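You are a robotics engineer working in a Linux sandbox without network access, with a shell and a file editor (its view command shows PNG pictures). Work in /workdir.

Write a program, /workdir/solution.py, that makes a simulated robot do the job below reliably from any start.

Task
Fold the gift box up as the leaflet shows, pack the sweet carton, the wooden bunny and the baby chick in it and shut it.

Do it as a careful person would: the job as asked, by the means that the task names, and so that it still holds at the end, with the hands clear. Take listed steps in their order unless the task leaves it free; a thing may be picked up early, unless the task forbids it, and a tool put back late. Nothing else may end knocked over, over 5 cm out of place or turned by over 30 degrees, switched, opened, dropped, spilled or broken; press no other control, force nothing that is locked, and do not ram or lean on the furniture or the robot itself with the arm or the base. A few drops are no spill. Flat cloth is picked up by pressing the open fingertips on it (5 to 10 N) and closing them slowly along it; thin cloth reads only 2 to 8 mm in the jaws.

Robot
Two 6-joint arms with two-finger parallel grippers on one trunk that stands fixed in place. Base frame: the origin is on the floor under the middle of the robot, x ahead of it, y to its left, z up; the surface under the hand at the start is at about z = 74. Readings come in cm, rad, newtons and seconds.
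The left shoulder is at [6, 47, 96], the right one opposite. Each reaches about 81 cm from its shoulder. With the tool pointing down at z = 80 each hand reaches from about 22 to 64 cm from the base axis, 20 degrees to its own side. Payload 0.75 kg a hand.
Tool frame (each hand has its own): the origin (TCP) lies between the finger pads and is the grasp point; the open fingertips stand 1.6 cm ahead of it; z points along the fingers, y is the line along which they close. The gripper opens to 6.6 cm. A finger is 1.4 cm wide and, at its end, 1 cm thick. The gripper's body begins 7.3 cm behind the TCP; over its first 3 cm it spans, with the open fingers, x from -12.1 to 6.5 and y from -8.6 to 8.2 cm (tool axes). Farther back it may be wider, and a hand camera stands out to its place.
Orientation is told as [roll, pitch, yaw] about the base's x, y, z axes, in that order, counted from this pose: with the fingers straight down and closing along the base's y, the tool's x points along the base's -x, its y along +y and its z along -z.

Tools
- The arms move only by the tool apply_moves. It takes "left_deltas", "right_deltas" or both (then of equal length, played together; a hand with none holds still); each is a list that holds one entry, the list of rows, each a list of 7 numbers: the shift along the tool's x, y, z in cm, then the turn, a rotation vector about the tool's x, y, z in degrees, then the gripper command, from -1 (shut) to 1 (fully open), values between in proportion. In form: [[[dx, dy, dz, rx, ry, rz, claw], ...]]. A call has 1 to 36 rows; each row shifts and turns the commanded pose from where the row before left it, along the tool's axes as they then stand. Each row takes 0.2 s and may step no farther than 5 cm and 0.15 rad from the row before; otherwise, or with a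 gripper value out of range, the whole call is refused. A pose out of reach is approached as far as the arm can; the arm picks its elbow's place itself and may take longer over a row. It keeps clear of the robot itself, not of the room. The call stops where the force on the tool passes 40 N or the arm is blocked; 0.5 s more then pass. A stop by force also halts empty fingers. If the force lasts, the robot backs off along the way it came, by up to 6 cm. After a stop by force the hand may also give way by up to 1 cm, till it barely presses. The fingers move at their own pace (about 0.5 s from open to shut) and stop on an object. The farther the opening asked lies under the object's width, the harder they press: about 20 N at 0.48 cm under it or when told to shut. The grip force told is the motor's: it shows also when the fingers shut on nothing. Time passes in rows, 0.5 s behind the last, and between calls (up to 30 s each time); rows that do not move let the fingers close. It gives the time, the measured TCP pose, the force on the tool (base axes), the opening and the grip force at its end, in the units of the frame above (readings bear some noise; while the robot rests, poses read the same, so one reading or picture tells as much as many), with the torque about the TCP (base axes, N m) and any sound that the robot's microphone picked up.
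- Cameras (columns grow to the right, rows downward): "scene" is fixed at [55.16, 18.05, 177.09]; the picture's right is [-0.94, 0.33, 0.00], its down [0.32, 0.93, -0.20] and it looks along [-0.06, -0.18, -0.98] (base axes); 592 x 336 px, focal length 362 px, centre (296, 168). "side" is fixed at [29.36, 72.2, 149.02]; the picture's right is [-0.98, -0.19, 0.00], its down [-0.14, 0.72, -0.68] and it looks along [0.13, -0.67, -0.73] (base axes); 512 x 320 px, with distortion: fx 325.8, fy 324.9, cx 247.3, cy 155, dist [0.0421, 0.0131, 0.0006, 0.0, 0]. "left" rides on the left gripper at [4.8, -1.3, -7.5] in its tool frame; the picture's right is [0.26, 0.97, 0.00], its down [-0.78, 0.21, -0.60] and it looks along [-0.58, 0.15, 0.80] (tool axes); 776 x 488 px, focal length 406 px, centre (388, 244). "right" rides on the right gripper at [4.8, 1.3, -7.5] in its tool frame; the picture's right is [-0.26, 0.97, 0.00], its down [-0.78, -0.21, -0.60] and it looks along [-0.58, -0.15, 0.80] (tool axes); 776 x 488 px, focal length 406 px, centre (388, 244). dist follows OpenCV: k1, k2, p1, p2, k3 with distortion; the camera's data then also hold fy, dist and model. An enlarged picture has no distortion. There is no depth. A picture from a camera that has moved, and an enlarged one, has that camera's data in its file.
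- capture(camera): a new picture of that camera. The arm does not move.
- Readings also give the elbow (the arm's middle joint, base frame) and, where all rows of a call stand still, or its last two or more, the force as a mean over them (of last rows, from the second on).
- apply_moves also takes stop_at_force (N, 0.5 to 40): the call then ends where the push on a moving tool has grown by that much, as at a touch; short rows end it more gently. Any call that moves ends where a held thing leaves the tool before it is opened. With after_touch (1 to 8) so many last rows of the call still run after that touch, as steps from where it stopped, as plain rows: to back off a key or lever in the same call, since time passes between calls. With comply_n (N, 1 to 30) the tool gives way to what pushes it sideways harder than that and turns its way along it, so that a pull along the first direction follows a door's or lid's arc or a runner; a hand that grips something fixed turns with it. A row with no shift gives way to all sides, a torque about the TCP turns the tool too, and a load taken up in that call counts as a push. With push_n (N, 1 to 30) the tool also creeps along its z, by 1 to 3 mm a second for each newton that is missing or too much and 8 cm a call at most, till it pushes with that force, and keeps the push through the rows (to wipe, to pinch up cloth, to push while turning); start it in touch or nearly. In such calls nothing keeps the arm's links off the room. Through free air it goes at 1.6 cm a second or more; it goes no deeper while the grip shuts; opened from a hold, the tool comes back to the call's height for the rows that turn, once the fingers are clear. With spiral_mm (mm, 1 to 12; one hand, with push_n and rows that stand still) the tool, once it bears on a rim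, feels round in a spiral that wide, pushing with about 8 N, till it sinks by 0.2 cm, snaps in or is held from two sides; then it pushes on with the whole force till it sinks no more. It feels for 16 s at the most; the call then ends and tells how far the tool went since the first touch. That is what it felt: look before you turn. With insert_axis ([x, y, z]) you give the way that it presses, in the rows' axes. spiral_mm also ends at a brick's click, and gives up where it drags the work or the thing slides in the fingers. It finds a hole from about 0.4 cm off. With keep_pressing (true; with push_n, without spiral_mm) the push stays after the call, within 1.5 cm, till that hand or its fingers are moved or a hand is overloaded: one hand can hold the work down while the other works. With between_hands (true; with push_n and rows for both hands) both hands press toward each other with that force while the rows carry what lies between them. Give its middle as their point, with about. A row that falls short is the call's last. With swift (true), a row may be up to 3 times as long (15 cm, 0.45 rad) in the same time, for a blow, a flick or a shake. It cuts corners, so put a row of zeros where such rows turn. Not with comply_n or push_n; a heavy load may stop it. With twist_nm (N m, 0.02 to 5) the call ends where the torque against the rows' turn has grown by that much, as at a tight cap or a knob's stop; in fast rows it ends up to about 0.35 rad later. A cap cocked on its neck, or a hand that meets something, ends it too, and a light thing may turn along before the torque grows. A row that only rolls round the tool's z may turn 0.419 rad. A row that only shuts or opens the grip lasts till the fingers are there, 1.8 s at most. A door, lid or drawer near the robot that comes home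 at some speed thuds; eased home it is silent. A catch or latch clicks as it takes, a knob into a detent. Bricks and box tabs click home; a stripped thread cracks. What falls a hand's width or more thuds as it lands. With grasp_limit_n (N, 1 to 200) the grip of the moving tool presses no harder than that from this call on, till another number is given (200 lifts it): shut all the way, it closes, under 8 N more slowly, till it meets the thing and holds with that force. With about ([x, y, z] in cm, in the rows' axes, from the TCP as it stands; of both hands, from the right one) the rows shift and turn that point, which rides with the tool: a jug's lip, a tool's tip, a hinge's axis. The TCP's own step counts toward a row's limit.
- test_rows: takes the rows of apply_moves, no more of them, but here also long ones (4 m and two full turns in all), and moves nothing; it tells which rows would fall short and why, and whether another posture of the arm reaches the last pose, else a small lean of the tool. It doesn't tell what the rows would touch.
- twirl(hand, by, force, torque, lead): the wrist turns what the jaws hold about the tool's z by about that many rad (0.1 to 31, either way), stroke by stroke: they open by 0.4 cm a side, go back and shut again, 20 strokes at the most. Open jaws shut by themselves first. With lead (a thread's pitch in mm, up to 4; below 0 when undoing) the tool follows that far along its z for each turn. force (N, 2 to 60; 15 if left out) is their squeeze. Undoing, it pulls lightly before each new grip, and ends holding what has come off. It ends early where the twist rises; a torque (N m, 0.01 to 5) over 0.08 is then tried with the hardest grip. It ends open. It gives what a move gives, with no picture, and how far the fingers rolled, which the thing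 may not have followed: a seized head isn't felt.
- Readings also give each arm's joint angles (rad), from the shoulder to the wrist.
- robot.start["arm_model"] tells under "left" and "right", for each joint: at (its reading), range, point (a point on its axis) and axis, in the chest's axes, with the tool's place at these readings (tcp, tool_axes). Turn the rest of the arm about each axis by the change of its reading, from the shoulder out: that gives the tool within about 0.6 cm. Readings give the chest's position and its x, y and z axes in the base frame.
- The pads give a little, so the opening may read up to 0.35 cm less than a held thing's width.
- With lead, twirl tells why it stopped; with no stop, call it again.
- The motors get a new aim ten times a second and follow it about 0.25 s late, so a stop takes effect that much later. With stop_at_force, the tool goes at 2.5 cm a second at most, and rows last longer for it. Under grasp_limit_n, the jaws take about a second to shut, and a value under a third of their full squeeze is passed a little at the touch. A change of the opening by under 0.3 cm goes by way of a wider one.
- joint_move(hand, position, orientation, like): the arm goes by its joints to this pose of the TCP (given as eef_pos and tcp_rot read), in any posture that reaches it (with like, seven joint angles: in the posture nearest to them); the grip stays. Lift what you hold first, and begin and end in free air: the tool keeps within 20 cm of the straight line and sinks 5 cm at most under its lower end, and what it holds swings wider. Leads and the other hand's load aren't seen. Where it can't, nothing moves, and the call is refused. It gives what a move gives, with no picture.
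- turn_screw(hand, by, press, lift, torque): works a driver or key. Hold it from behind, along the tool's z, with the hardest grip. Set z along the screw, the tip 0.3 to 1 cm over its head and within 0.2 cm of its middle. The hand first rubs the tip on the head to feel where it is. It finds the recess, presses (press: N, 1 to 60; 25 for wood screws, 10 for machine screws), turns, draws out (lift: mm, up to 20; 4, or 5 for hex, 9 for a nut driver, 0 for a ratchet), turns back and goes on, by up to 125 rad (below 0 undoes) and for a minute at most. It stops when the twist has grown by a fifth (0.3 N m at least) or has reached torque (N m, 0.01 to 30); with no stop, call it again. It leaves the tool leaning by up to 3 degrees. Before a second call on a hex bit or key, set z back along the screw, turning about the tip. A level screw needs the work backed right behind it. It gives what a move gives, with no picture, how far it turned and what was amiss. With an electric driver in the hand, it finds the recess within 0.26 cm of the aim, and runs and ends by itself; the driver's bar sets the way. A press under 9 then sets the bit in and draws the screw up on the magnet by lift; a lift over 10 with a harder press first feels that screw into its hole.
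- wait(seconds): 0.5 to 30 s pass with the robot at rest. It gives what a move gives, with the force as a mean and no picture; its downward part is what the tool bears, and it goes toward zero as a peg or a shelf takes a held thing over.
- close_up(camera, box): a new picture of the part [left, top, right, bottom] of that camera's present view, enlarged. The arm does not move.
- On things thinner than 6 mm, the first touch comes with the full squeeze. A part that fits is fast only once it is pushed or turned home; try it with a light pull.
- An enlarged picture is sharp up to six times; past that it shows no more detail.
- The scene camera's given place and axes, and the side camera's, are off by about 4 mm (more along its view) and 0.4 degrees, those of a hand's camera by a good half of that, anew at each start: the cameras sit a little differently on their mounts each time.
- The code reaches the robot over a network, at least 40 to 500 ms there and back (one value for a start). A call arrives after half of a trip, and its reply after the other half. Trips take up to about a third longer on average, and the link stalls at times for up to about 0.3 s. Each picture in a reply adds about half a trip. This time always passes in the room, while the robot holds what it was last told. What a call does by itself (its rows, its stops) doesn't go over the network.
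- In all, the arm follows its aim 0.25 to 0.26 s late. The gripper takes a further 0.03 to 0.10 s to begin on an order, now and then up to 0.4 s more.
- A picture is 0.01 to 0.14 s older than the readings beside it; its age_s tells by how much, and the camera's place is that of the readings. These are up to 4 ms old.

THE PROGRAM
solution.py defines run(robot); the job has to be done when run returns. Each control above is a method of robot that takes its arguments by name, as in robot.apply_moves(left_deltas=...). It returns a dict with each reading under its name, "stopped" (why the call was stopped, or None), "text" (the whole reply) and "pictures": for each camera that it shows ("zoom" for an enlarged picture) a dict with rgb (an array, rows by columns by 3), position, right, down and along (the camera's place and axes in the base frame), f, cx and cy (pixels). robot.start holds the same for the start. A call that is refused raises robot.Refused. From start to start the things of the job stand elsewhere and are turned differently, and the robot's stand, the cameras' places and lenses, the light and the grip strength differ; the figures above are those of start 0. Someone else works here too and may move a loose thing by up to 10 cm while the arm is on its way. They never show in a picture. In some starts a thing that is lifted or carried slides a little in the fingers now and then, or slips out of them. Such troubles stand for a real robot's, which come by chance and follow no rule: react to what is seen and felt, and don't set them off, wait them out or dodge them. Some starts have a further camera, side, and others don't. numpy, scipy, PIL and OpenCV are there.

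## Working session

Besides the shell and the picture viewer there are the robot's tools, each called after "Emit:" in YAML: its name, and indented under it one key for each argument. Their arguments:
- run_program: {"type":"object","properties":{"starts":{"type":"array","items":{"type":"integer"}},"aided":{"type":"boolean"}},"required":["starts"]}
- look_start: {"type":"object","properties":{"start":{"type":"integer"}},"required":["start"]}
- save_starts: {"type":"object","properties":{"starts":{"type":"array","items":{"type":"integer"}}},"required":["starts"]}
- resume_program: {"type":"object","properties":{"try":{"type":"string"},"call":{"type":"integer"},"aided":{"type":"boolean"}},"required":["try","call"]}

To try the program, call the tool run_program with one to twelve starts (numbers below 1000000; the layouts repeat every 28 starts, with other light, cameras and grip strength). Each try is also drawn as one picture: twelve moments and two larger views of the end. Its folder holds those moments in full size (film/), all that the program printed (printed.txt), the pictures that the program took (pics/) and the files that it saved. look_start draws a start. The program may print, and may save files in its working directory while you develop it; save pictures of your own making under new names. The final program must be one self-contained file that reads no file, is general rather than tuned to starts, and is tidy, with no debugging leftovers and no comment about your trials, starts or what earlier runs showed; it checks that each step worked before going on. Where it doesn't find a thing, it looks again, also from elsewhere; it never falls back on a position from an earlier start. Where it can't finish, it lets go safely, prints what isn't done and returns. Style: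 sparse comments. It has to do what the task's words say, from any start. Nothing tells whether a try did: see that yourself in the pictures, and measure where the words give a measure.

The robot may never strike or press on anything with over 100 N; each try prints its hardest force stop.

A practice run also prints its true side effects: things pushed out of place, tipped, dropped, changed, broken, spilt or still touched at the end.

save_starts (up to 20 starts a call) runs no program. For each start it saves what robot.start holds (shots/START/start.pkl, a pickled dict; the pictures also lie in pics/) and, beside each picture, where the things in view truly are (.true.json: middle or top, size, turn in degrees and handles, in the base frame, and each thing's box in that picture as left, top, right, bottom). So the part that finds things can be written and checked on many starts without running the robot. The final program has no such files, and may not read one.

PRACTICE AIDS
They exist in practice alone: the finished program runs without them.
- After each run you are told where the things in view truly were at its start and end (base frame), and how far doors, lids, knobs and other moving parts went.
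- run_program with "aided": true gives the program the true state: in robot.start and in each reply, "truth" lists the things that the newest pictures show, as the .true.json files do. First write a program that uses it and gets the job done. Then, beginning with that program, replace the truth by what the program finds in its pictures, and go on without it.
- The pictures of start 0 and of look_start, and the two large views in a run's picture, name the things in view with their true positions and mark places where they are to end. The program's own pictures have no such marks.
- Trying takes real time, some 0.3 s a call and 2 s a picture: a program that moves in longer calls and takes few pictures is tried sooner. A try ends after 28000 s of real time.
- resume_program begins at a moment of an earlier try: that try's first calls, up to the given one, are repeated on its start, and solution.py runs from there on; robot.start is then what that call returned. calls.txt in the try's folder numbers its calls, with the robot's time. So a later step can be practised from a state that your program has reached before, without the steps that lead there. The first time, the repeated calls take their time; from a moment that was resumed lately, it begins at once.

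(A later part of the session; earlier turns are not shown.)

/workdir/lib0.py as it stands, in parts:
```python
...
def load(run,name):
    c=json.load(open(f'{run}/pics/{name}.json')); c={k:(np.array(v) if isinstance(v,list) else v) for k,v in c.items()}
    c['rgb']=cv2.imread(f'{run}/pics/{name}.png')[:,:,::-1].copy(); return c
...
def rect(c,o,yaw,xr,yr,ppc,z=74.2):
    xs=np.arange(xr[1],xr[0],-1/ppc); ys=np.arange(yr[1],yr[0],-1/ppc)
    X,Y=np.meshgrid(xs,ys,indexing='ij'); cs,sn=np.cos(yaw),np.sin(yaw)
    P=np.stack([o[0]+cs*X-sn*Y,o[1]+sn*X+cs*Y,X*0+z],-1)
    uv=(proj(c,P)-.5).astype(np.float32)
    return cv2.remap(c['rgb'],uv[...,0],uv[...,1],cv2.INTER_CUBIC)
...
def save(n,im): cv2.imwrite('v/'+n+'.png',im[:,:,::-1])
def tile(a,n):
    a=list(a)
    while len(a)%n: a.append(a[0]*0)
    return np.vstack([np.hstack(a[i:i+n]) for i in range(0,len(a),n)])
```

View /workdir/v/a.png

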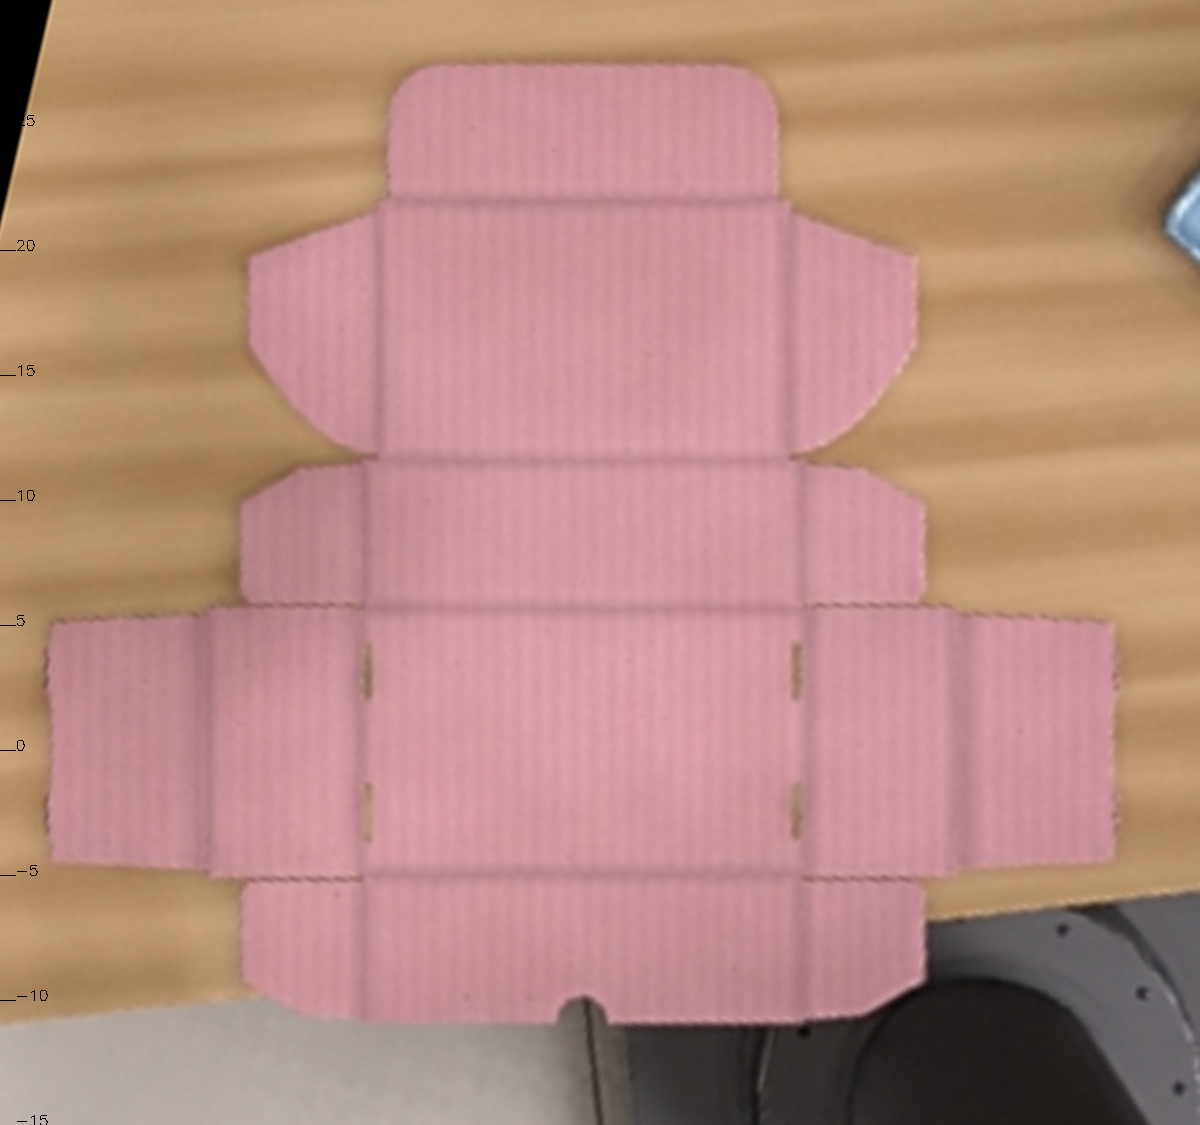

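View /workdir/v/b.png

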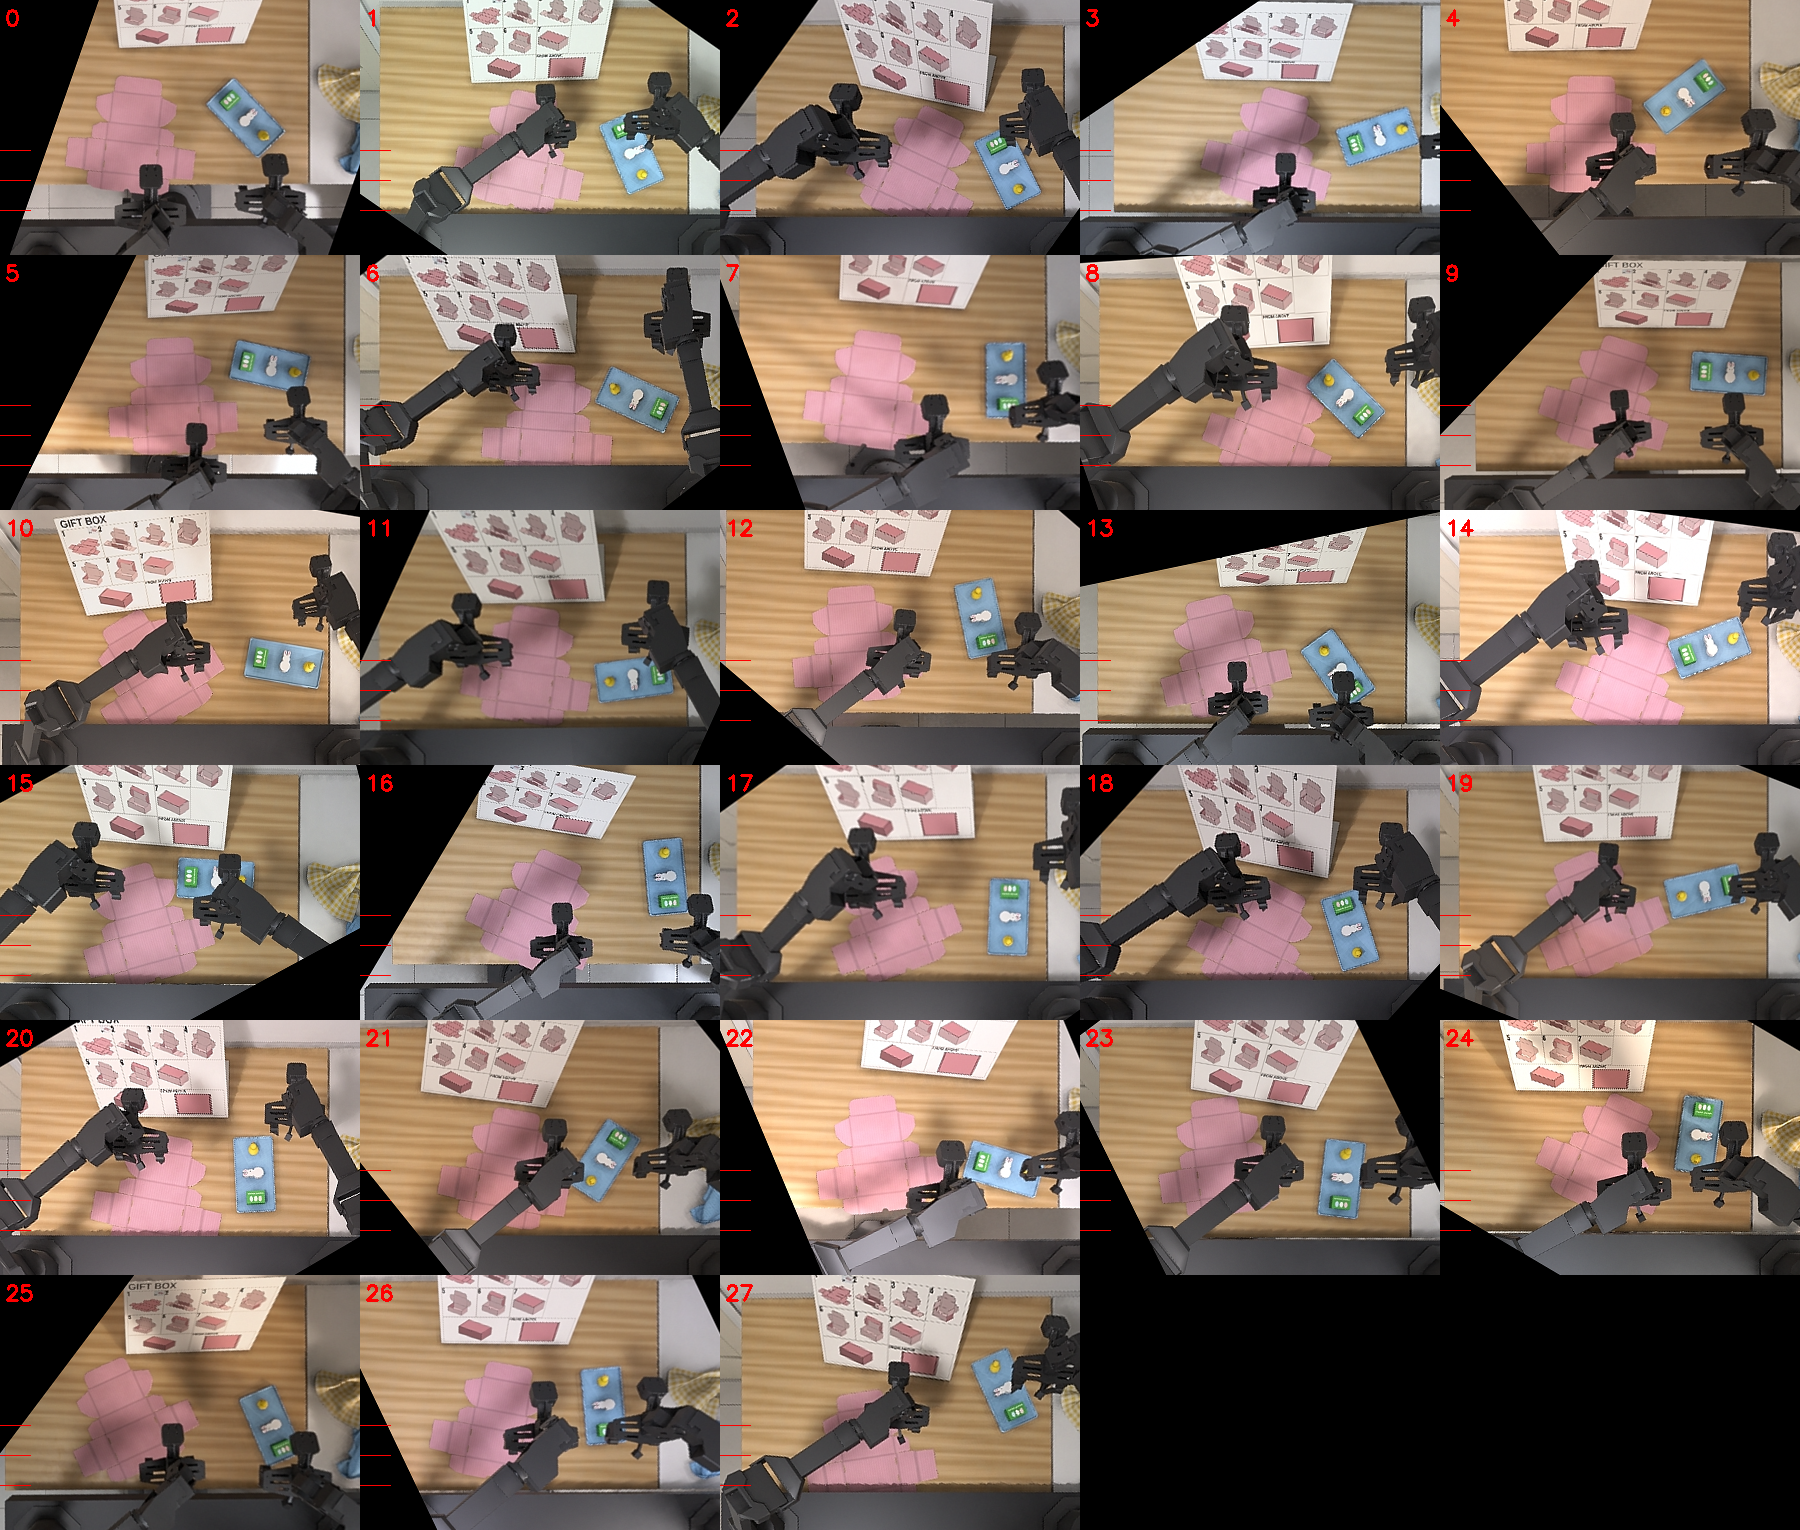

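```bash
cd /workdir
cat > solution.py <<'EOF'
import numpy as np, json, time, os, sys, pickle
from scipy.spatial.transform import Rotation as Rot
R0=np.diag([-1.,1,-1])
def rot_of(rpy): return Rot.from_euler('xyz',rpy).as_matrix()@R0
def rows(p,R,p1,R1,g,v=4):
    rv=Rot.from_matrix(R.T@R1).as_rotvec()
    n=int(max(1,np.ceil(np.linalg.norm(p1-p)/v),np.ceil(np.linalg.norm(rv)/.14)))
    out=[]
    for i in range(n):
        Ri=R@Rot.from_rotvec(rv*i/n).as_matrix()
        out.append([*map(float,Ri.T@(p1-p)/n),*map(float,np.degrees(rv/n)),g])
    return out
def run(robot):
    print(os.getcwd(),os.path.exists('/workdir/lib0.py'),os.listdir('.'))
    r=robot.start
    cmd={h:(np.array(r[h+'_eef_pos']),rot_of(r[h+'_tcp_rot'])) for h in('left','right')}
    log=[]
    def go(h,p1,rpy,g=1,pic=False,v=4):
        nonlocal r
        p1=np.array(p1,float);R1=rot_of(np.radians(rpy))
        r=robot.apply_moves(**{h+'_deltas':[rows(*cmd[h],p1,R1,g,v)]})
        cmd[h]=(p1,R1)
        e=Rot.from_matrix(rot_of(r[h+'_tcp_rot'])@R1.T).as_rotvec()
        print(h,p1,rpy,'err',np.round(r[h+'_eef_pos']-p1,2),np.round(np.degrees(e),1),r[h+'_force'],r['stopped'],r['time_s'],r[h+'_joint angles'])
        if pic:
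            c=robot.capture(camera=h)
            log.append((h,{k:v for k,v in r.items() if k!='pictures'},c['pictures'][h]))
    go('left',[30,45,105],[0,0,0])
    go('right',[30,-30,105],[0,0,0])
    for b in ([300,150,398,206],[250,190,348,246],[250,240,348,296],[330,200,428,256],[330,265,428,321],[250,135,430,336]):
        robot.close_up(camera='scene',box=b)
    rng=np.random.default_rng(0)
    for h in('left','right'):
        for i in range(22):
            yaw=rng.uniform(-100,30) if h=='left' else rng.uniform(-20,100)
            roll,pitch=rng.uniform(-35,35),rng.uniform(-35,35)
            R=Rot.from_euler('z',yaw,degrees=True)*Rot.from_euler('xy',[roll,pitch],degrees=True)
            M=R.as_matrix()@R0
            al=M@np.array([-.5,0,.86]); 
            tgt=np.array([42,19,74.])+np.r_[rng.uniform(-4,4,2),0]
            if al[2]>-.6: continue
            p=tgt-al*rng.uniform(18,26)
            p[2]=max(p[2],92)
            go(h,p.round(1),R.as_euler('xyz',degrees=True).round(),g=1 if i%3 else -1,pic=True)
        go(h,[30,45 if h=='left' else -30,105],[0,0,0])
        for i in range(3): go(h,[30,45 if h=='left' else -30,105],[0,0,0])
    pickle.dump((robot.start,log),open('log.pkl','wb'))
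EOF
```

```text
(no output)
```

Emit:
run_program:
  starts: [0]

```text
start 0: the program ran to its end; ended at 78 s after 74 calls; force stops 0; side effects: none; picture: runs/005_start0/film.png
truly, at the start (base frame, cm): gift box middle [36.9, 21.0, 74.1], turned -96.0 degrees; sweet carton middle [56.2, -12.0, 75.5], turned -46.0 degrees; gift box inside top [37.3, 21.0, 74.2], turned -96.0 degrees; wooden bunny middle [50.6, -18.0, 75.3], turned -136.0 degrees; baby chick middle [44.6, -23.3, 76.1], turned -46.0 degrees; gift box right inner wall middle [34.8, 2.6, 74.1], turned to 0.0 degrees (shut 90.0, open 0.0); gift box right front ear middle [27.5, 10.8, 74.1], turned to -0.0 degrees (shut 90.0, open 0.0); gift box front wall middle [28.6, 22.0, 74.1], turned to -0.0 degrees (shut 90.0, open 0.0); gift box right outer wall middle [35.5, 9.0, 74.1], turned to -0.0 degrees (shut 90.0, open 0.0); gift box right wall top middle [35.2, 5.8, 74.1], turned to 0.0 degrees (shut 90.0, open 0.0); gift tray middle [50.5, -17.6, 74.5], turned -46.0 degrees; gift box right back ear middle [43.8, 9.0, 74.1], turned to 0.0 degrees (shut 90.0, open 0.0); gift box back wall middle [45.2, 20.1, 74.1], turned to -0.0 degrees (shut 90.0, open 0.0); gift box left front ear middle [30.0, 33.1, 74.1], turned to -0.0 degrees (shut 90.0, open 0.0); gift box left outer wall middle [38.2, 33.1, 74.1], turned to -0.0 degrees (shut 90.0, open 0.0); gift box left back ear middle [46.3, 31.2, 74.1], turned to 0.0 degrees (shut 90.0, open 0.0)
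truly, at the end (base frame, cm): gift box middle [36.9, 21.0, 74.1], turned -96.0 degrees; sweet carton middle [56.2, -12.0, 75.5], turned -46.0 degrees; gift box inside top [37.3, 21.0, 74.2], turned -96.0 degrees; wooden bunny middle [50.6, -18.0, 75.3], turned -136.0 degrees; baby chick middle [44.6, -23.3, 76.1], turned -46.0 degrees; gift box right inner wall middle [34.8, 2.6, 74.1], turned to 0.0 degrees (shut 90.0, open 0.0); gift box right wall top middle [35.2, 5.8, 74.1], turned to 0.0 degrees (shut 90.0, open 0.0); gift box right front ear middle [27.5, 10.8, 74.1], turned to -0.0 degrees (shut 90.0, open 0.0); gift box right outer wall middle [35.5, 9.0, 74.1], turned to -0.0 degrees (shut 90.0, open 0.0); gift tray middle [50.5, -17.6, 74.5], turned -46.0 degrees; gift box left inner wall middle [38.9, 39.4, 74.1], turned to 0.0 degrees (shut 90.0, open 0.0); gift box right back ear middle [43.8, 9.0, 74.1], turned to 0.0 degrees (shut 90.0, open 0.0); gift box left front ear middle [30.0, 33.1, 74.1], turned to -0.0 degrees (shut 90.0, open 0.0); gift box left wall top middle [38.6, 36.3, 74.1], turned to 0.0 degrees (shut 90.0, open 0.0); gift box left outer wall middle [38.2, 33.1, 74.1], turned to -0.0 degrees (shut 90.0, open 0.0); gift box front wall middle [28.6, 22.0, 74.1], turned to -0.0 degrees (shut 90.0, open 0.0)
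truly, parts that move: gift box right inner wall turns from 90 (shut) to 0 (open) degrees: 0 at the start, 0 to 0 on the way, 0 at the end; gift box right front ear turns from 90 (shut) to 0 (open) degrees: -0 at the start, -0 to -0 on the way, -0 at the end; gift box front wall turns from 90 (shut) to 0 (open) degrees: -0 at the start, -0 to -0 on the way, -0 at the end; gift box right outer wall turns from 90 (shut) to 0 (open) degrees: -0 at the start, -0 to -0 on the way, -0 at the end; gift box right wall top turns from 90 (shut) to 0 (open) degrees: 0 at the start, 0 to 0 on the way, 0 at the end; gift box right back ear turns from 90 (shut) to 0 (open) degrees: 0 at the start, 0 to 0 on the way, 0 at the end; gift box back wall turns from 90 (shut) to 0 (open) degrees: -0 at the start, -0 to -0 on the way, -0 at the end; gift box left front ear turns from 90 (shut) to 0 (open) degrees: -0 at the start, -0 to -0 on the way, -0 at the end
13.1 97. ] [-16.  14.  58.] err [ -9.66 -17.35  -0.63] [ 10.5 -19.7 -46.3] [-1.1, -5.2, -1.6] None 53.4 [1.222, 0.59, 0.0, 1.061, -0.274, 1.702, 1.045]
right [29.1 28.8 93.5] [ -8.  -5. -13.] err [  0.84 -26.07   2.67] [-2.1 -9.  -4.8] [-1.1, -3.1, -0.3] None 55.4 [1.213, 1.019, 0.0, 0.255, -0.274, 1.977, 1.445]
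right [41.7 23.2 93.9] [-16.  25.  17.] err [-11.09 -20.9    2.32] [  8.  -39.2 -33.6] [-1.4, -2.2, 0.7] None 56.8 [1.196, 1.023, 0.0, 0.248, -0.267, 1.986, 1.417]
right [51.2 16.1 92. ] [32. 30. 60.] err [-16.69 -25.12   5.1 ] [  7.3 -38.6 -34.1] [3.6, 3.6, 0.2] None 58.8 [0.859, 0.304, 0.0, 1.48, 0.175, 1.192, 0.447]
right [32.4 14.  97.8] [12. 15. -3.] err [-14.36 -14.31  -6.53] [  8.1 -38.9 -33.5] [-0.1, -4.9, 0.6] None 61.1 [1.543, 0.34, 0.0, 1.758, -0.77, 0.88, 2.574]
right [33.5  7.4 92. ] [  5. -21.  47.] err [-13.81 -13.31  -6.29] [  9.  -38.6 -35. ] [0.8, 0.9, 0.9] None 63.4 [1.653, 0.513, 0.0, 1.934, -1.225, 1.131, 2.21]
right [41.1 18.  97.7] [ 7. 32. 49.] err [-15.57 -19.91  -0.46] [  8.3 -39.5 -33.9] [-1.9, -4.5, -1.1] None 65.5 [1.216, 0.504, 0.0, 1.143, -0.136, 1.522, 1.044]
right [37.9  6.5 93.1] [26. -2. 27.] err [-16.9  -15.95  -4.76] [  7.8 -38.4 -34.5] [0.1, 3.3, 0.3] None 67.4 [1.501, 0.168, 0.0, 2.269, -1.375, 0.681, 2.613]
right [30.4 22.  93. ] [-24.  12.  40.] err [ -7.29 -16.79  -4.39] [ 16.  -38.4 -33.2] [-0.6, -1.9, -0.3] None 69.7 [1.443, 1.213, 0.0, 0.234, -0.602, 1.979, 1.297]
right [39.6 24.4 98.2] [-1. 34. 77.] err [-13.24 -22.68  -0.23] [ 17.2 -40.5 -35.4] [0.3, -0.6, 0.1] None 71.7 [1.304, 1.009, 0.0, 0.251, -0.407, 2.1, 0.569]
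right [41.1 13.1 92. ] [22.  7. 38.] err [-14.53 -20.91  -3.46] [ 16.1 -40.  -35.7] [1.0, 3.6, -1.5] None 74.2 [1.258, 0.18, 0.0, 2.169, -1.204, 0.414, 2.168]
right [ 30. -30. 105.] [0, 0, 0] err [ -8.53  17.71 -18.99] [ 22.9 -35.9  -0.1] [-0.7, -2.6, 1.0] stopped in row 4 (right hand): the arm was blocked (arm near the robot's body); the commanded pose is now the measured one 75.6 [1.422, 0.138, 0.0, 2.372, -1.421, 0.543, 2.665]
right [ 30. -30. 105.] [0, 0, 0] err [ -8.54  17.76 -18.98] [ 22.9 -35.9  -0.1] [-1.1, -2.2, -0.1] None 76.4 [1.422, 0.138, 0.0, 2.37, -1.419, 0.541, 2.665]
right [ 30. -30. 105.] [0, 0, 0] err [ -8.53  17.75 -18.97] [ 22.9 -35.9  -0. ] [0.1, -2.4, 0.5] None 77.2 [1.422, 0.138, 0.0, 2.37, -1.419, 0.541, 2.665]
right [ 30. -30. 105.] [0, 0, 0] err [ -8.53  17.77 -18.96] [ 22.9 -35.9  -0. ] [-0.7, -2.6, 0.3] None 77.9 [1.422, 0.138, 0.0, 2.37, -1.419, 0.541, 2.665]
```

```bash
cd /workdir; ls runs/005_start0; head -34 runs/005_start0/printed.txt | cut -c1-260
```

```text
calls.txt
film
film.png
log.pkl
pics
printed.txt
solution.py
/workdir/runs/005_start0 True ['.link', 'solution.py', 'printed.txt', 'pics']
left [ 30.  45. 105.] [0, 0, 0] err [ 0.02 -0.19 -0.08] [-0.6  0.1  0. ] [2.1, 0.1, 1.2] None 2.2 [0.082, -0.389, 0.0, 1.997, 0.01, 1.536, 0.082]
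right [ 30. -30. 105.] [0, 0, 0] err [ 0.11  0.19 -0.02] [ 0.4 -0.  -0.1] [2.8, 1.9, 2.2] None 3.8 [0.614, -0.209, 0.0, 1.834, 0.007, 1.513, 0.616]
left [37.5 18.  97.5] [ 7. 16. 19.] err [-0.01  0.44  0.36] [-0.3 -0.1 -0.2] [-4.0, 2.9, -0.4] None 6.6 [0.66, 0.417, 0.0, 1.292, 0.166, 1.686, 0.967]
left [28.7 11.6 92. ] [  3. -14.  12.] err [-0.18 -0.15 -0.27] [0.4 0.5 0.2] [1.8, -3.2, -0.6] None 8.2 [1.122, 0.291, 0.0, 1.688, -0.265, 1.18, 1.442]
left [30.7 21.3 97.5] [ 10.   8. -13.] err [-0.27 -0.21 -0.62] [0.5 0.4 0.2] [0.0, -1.0, -1.9] None 9.9 [0.848, 0.18, 0.0, 1.667, -0.061, 1.522, 0.621]
left [33.5 13.7 96.3] [ 11.  13. -11.] err [0.   0.28 0.07] [ 0.   0.  -0.2] [-3.4, 4.2, -1.2] None 11.2 [0.88, 0.478, 0.0, 1.239, -0.007, 1.719, 0.661]
left [38.2 31.6 92. ] [-13.  -1. -32.] err [-0.07 -0.23 -0.46] [0.2 0.6 0.2] [3.6, -1.4, -0.6] None 12.9 [0.326, 0.131, 0.0, 1.925, 0.248, 1.145, -0.339]
left [33.7 26.7 96.4] [-12.   7. -26.] err [-0.16  0.17 -0.45] [-0.   0.8 -0. ] [0.3, 0.4, -1.6] None 14.0 [0.503, 0.07, 0.0, 1.848, 0.227, 1.353, -0.003]
left [45.9 30.6 92. ] [-29.   6. -74.] err [-0.27 -0.36  0.1 ] [-0.5  0.1  0.2] [-4.5, 1.0, -1.1] None 16.2 [0.307, 0.642, 0.0, 1.164, 0.208, 1.81, -0.956]
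left [23.9 20.1 93. ] [ 32.  -0. -43.] err [-0.01  0.01 -0.08] [-0.3 -0.1 -0.3] [-0.5, 4.2, -0.8] None 18.8 [1.272, 0.141, 0.0, 1.953, -0.49, 1.37, 0.698]
left [36.9 18.2 97.6] [-3. 18. 23.] err [-0.21 -0.12  0.02] [ 0.1 -0.1 -0.9] [-3.1, 1.9, -0.9] None 21.6 [0.62, 0.309, 0.0, 1.468, 0.291, 1.494, 0.974]
left [36.8 16.6 96. ] [ 16.  15. -46.] err [ 0.14 -0.07  0.24] [-0.5  0.1  0.6] [1.1, -2.1, 1.2] None 24.4 [0.89, 0.473, 0.0, 1.271, -0.25, 1.677, 0.068]
left [42.  28.8 94.3] [-25.  33.  24.] err [ 0.1  -0.07 -0.43] [-0.4  0.5 -0.6] [4.1, -0.5, -0.3] None 27.4 [0.154, 0.339, 0.0, 1.695, 0.688, 1.412, 0.473]
left [33.6 17.8 94.3] [ 21.  30. -70.] err [ 0.09 -0.33  0.35] [-0.7 -0.3  0.6] [-0.3, -0.4, 1.2] None 31.3 [1.033, 0.463, 0.0, 1.422, -0.452, 1.688, -0.227]
left [32.9 23.  93.9] [-32.  16.  21.] err [-0.13 -0.31 -0.14] [ 0.   0.2 -0.8] [2.9, -2.0, 0.1] None 35.1 [0.435, -0.03, 0.0, 2.166, 0.752, 0.913, 0.421]
left [40.6 28.4 94.4] [ 18.   1. -98.] err [-0.06 -0.11 -0.25] [-0.6  0.7  0.7] [3.3, -1.5, 0.0] None 39.2 [0.562, 0.021, 0.0, 1.984, -0.173, 0.867, -1.042]
left [49.3 30.9 92. ] [-11.  -5. -91.] err [-0.07 -0.18 -0.01] [-0.6  0.   0.3] [-3.9, 1.2, -0.5] None 40.7 [0.297, 0.524, 0.0, 1.3, 0.147, 1.478, -1.321]
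left [ 30.  45. 105.] [0, 0, 0] err [ 0.16 -0.18 -0.07] [-1.2 -0.2 -0.6] [2.3, -0.5, 1.0] None 43.8 [0.073, -0.387, 0.0, 1.997, 0.019, 1.529, 0.061]
left [ 30.  45. 105.] [0, 0, 0] err [ 0.07 -0.12 -0.09] [-1.2 -0.2 -0.5] [1.9, 0.0, 1.1] None 44.5 [0.072, -0.391, 0.0, 1.998, 0.019, 1.529, 0.061]
left [ 30.  45. 105.] [0, 0, 0] err [ 0.06 -0.11 -0.09] [-1.2 -0.2 -0.5] [2.6, -0.7, 0.4] None 45.3 [0.072, -0.391, 0.0, 2.0, 0.019, 1.529, 0.061]
left [ 30.  45. 105.] [0, 0, 0] err [ 0.06 -0.11 -0.1 ] [-1.2 -0.2 -0.5] [2.8, 0.2, 1.7] None 46.1 [0.072, -0.391, 0.0, 2.0, 0.019, 1.529, 0.061]
right [41.4 14.1 94.9] [ 4. 22. 50.] err [ -4.66 -19.31   4.66] [  2.3  -9.9 -21.4] [-1.6, -2.8, -0.7] None 48.5 [0.904, 0.951, 0.0, 0.264, 0.101, 2.133, 0.473]
right [44.  19.4 96.4] [ 9. 32. 78.] err [ -7.3  -24.57   3.14] [ 10.1 -19.  -46.5] [-2.0, -2.7, 0.4] None 49.4 [0.904, 0.953, 0.0, 0.264, 0.105, 2.135, 0.473]
right [34.4  2.4 92. ] [-25.  -7.  82.] err [-13.64 -11.46  -3.05] [ 11.2 -18.4 -46.6] [0.1, 0.1, 0.7] None 51.7 [1.522, 0.438, 0.0, 1.735, -0.724, 1.325, 1.319]
right [36.9 13.1 97. ] [-16.  14.  58.] err [ -9.66 -17.35  -0.63] [ 10.5 -19.7 -46.3] [-1.1, -5.2, -1.6] None 53.4 [1.222, 0.59, 0.0, 1.061, -0.274, 1.702, 1.045]
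right [29.1 28.8 93.5] [ -8.  -5. -13.] err [  0.84 -26.07   2.67] [-2.1 -9.  -4.8] [-1.1, -3.1, -0.3] None 55.4 [1.213, 1.019, 0.0, 0.255, -0.274, 1.977, 1.445]
right [41.7 23.2 93.9] [-16.  25.  17.] err [-11.09 -20.9    2.32] [  8.  -39.2 -33.6] [-1.4, -2.2, 0.7] None 56.8 [1.196, 1.023, 0.0, 0.248, -0.267, 1.986, 1.417]
right [51.2 16.1 92. ] [32. 30. 60.] err [-16.69 -25.12   5.1 ] [  7.3 -38.6 -34.1] [3.6, 3.6, 0.2] None 58.8 [0.859, 0.304, 0.0, 1.48, 0.175, 1.192, 0.447]
right [32.4 14.  97.8] [12. 15. -3.] err [-14.36 -14.31  -6.53] [  8.1 -38.9 -33.5] [-0.1, -4.9, 0.6] None 61.1 [1.543, 0.34, 0.0, 1.758, -0.77, 0.88, 2.574]
right [33.5  7.4 92. ] [  5. -21.  47.] err [-13.81 -13.31  -6.29] [  9.  -38.6 -35. ] [0.8, 0.9, 0.9] None 63.4 [1.653, 0.513, 0.0, 1.934, -1.225, 1.131, 2.21]
right [41.1 18.  97.7] [ 7. 32. 49.] err [-15.57 -19.91  -0.46] [  8.3 -39.5 -33.9] [-1.9, -4.5, -1.1] None 65.5 [1.216, 0.504, 0.0, 1.143, -0.136, 1.522, 1.044]
right [37.9  6.5 93.1] [26. -2. 27.] err [-16.9  -15.95  -4.76] [  7.8 -38.4 -34.5] [0.1, 3.3, 0.3] None 67.4 [1.501, 0.168, 0.0, 2.269, -1.375, 0.681, 2.613]
right [30.4 22.  93. ] [-24.  12.  40.] err [ -7.29 -16.79  -4.39] [ 16.  -38.4 -33.2] [-0.6, -1.9, -0.3] None 69.7 [1.443, 1.213, 0.0, 0.234, -0.602, 1.979, 1.297]
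```

```bash
cd /workdir; python3 -c "
from lib0 import *
S,L=pickle.load(open('runs/005_start0/log.pkl','rb'))
save('a',tile([cv2.resize(l[2]['rgb'],None,fx=.6,fy=.6,interpolation=cv2.INTER_AREA) for l in L[:12]],4))
ims=[]
for n in range(3,8):
    c=load('runs/005_start0','%03d_zoom'%n)
    ims.append(rect(c,[36.9,21],np.radians(-6.3),[-13,29],[-24,24],36))
A=np.array(ims,float);W=(A.sum(-1)>0); W=np.array([cv2.erode(w.astype(np.uint8),np.ones((9,9))) for w in W])[...,None]
im=((A*W).sum(0)/np.maximum(W.sum(0),1)).astype(np.uint8)
save('b',im)
"
```

```text
(no output)
```

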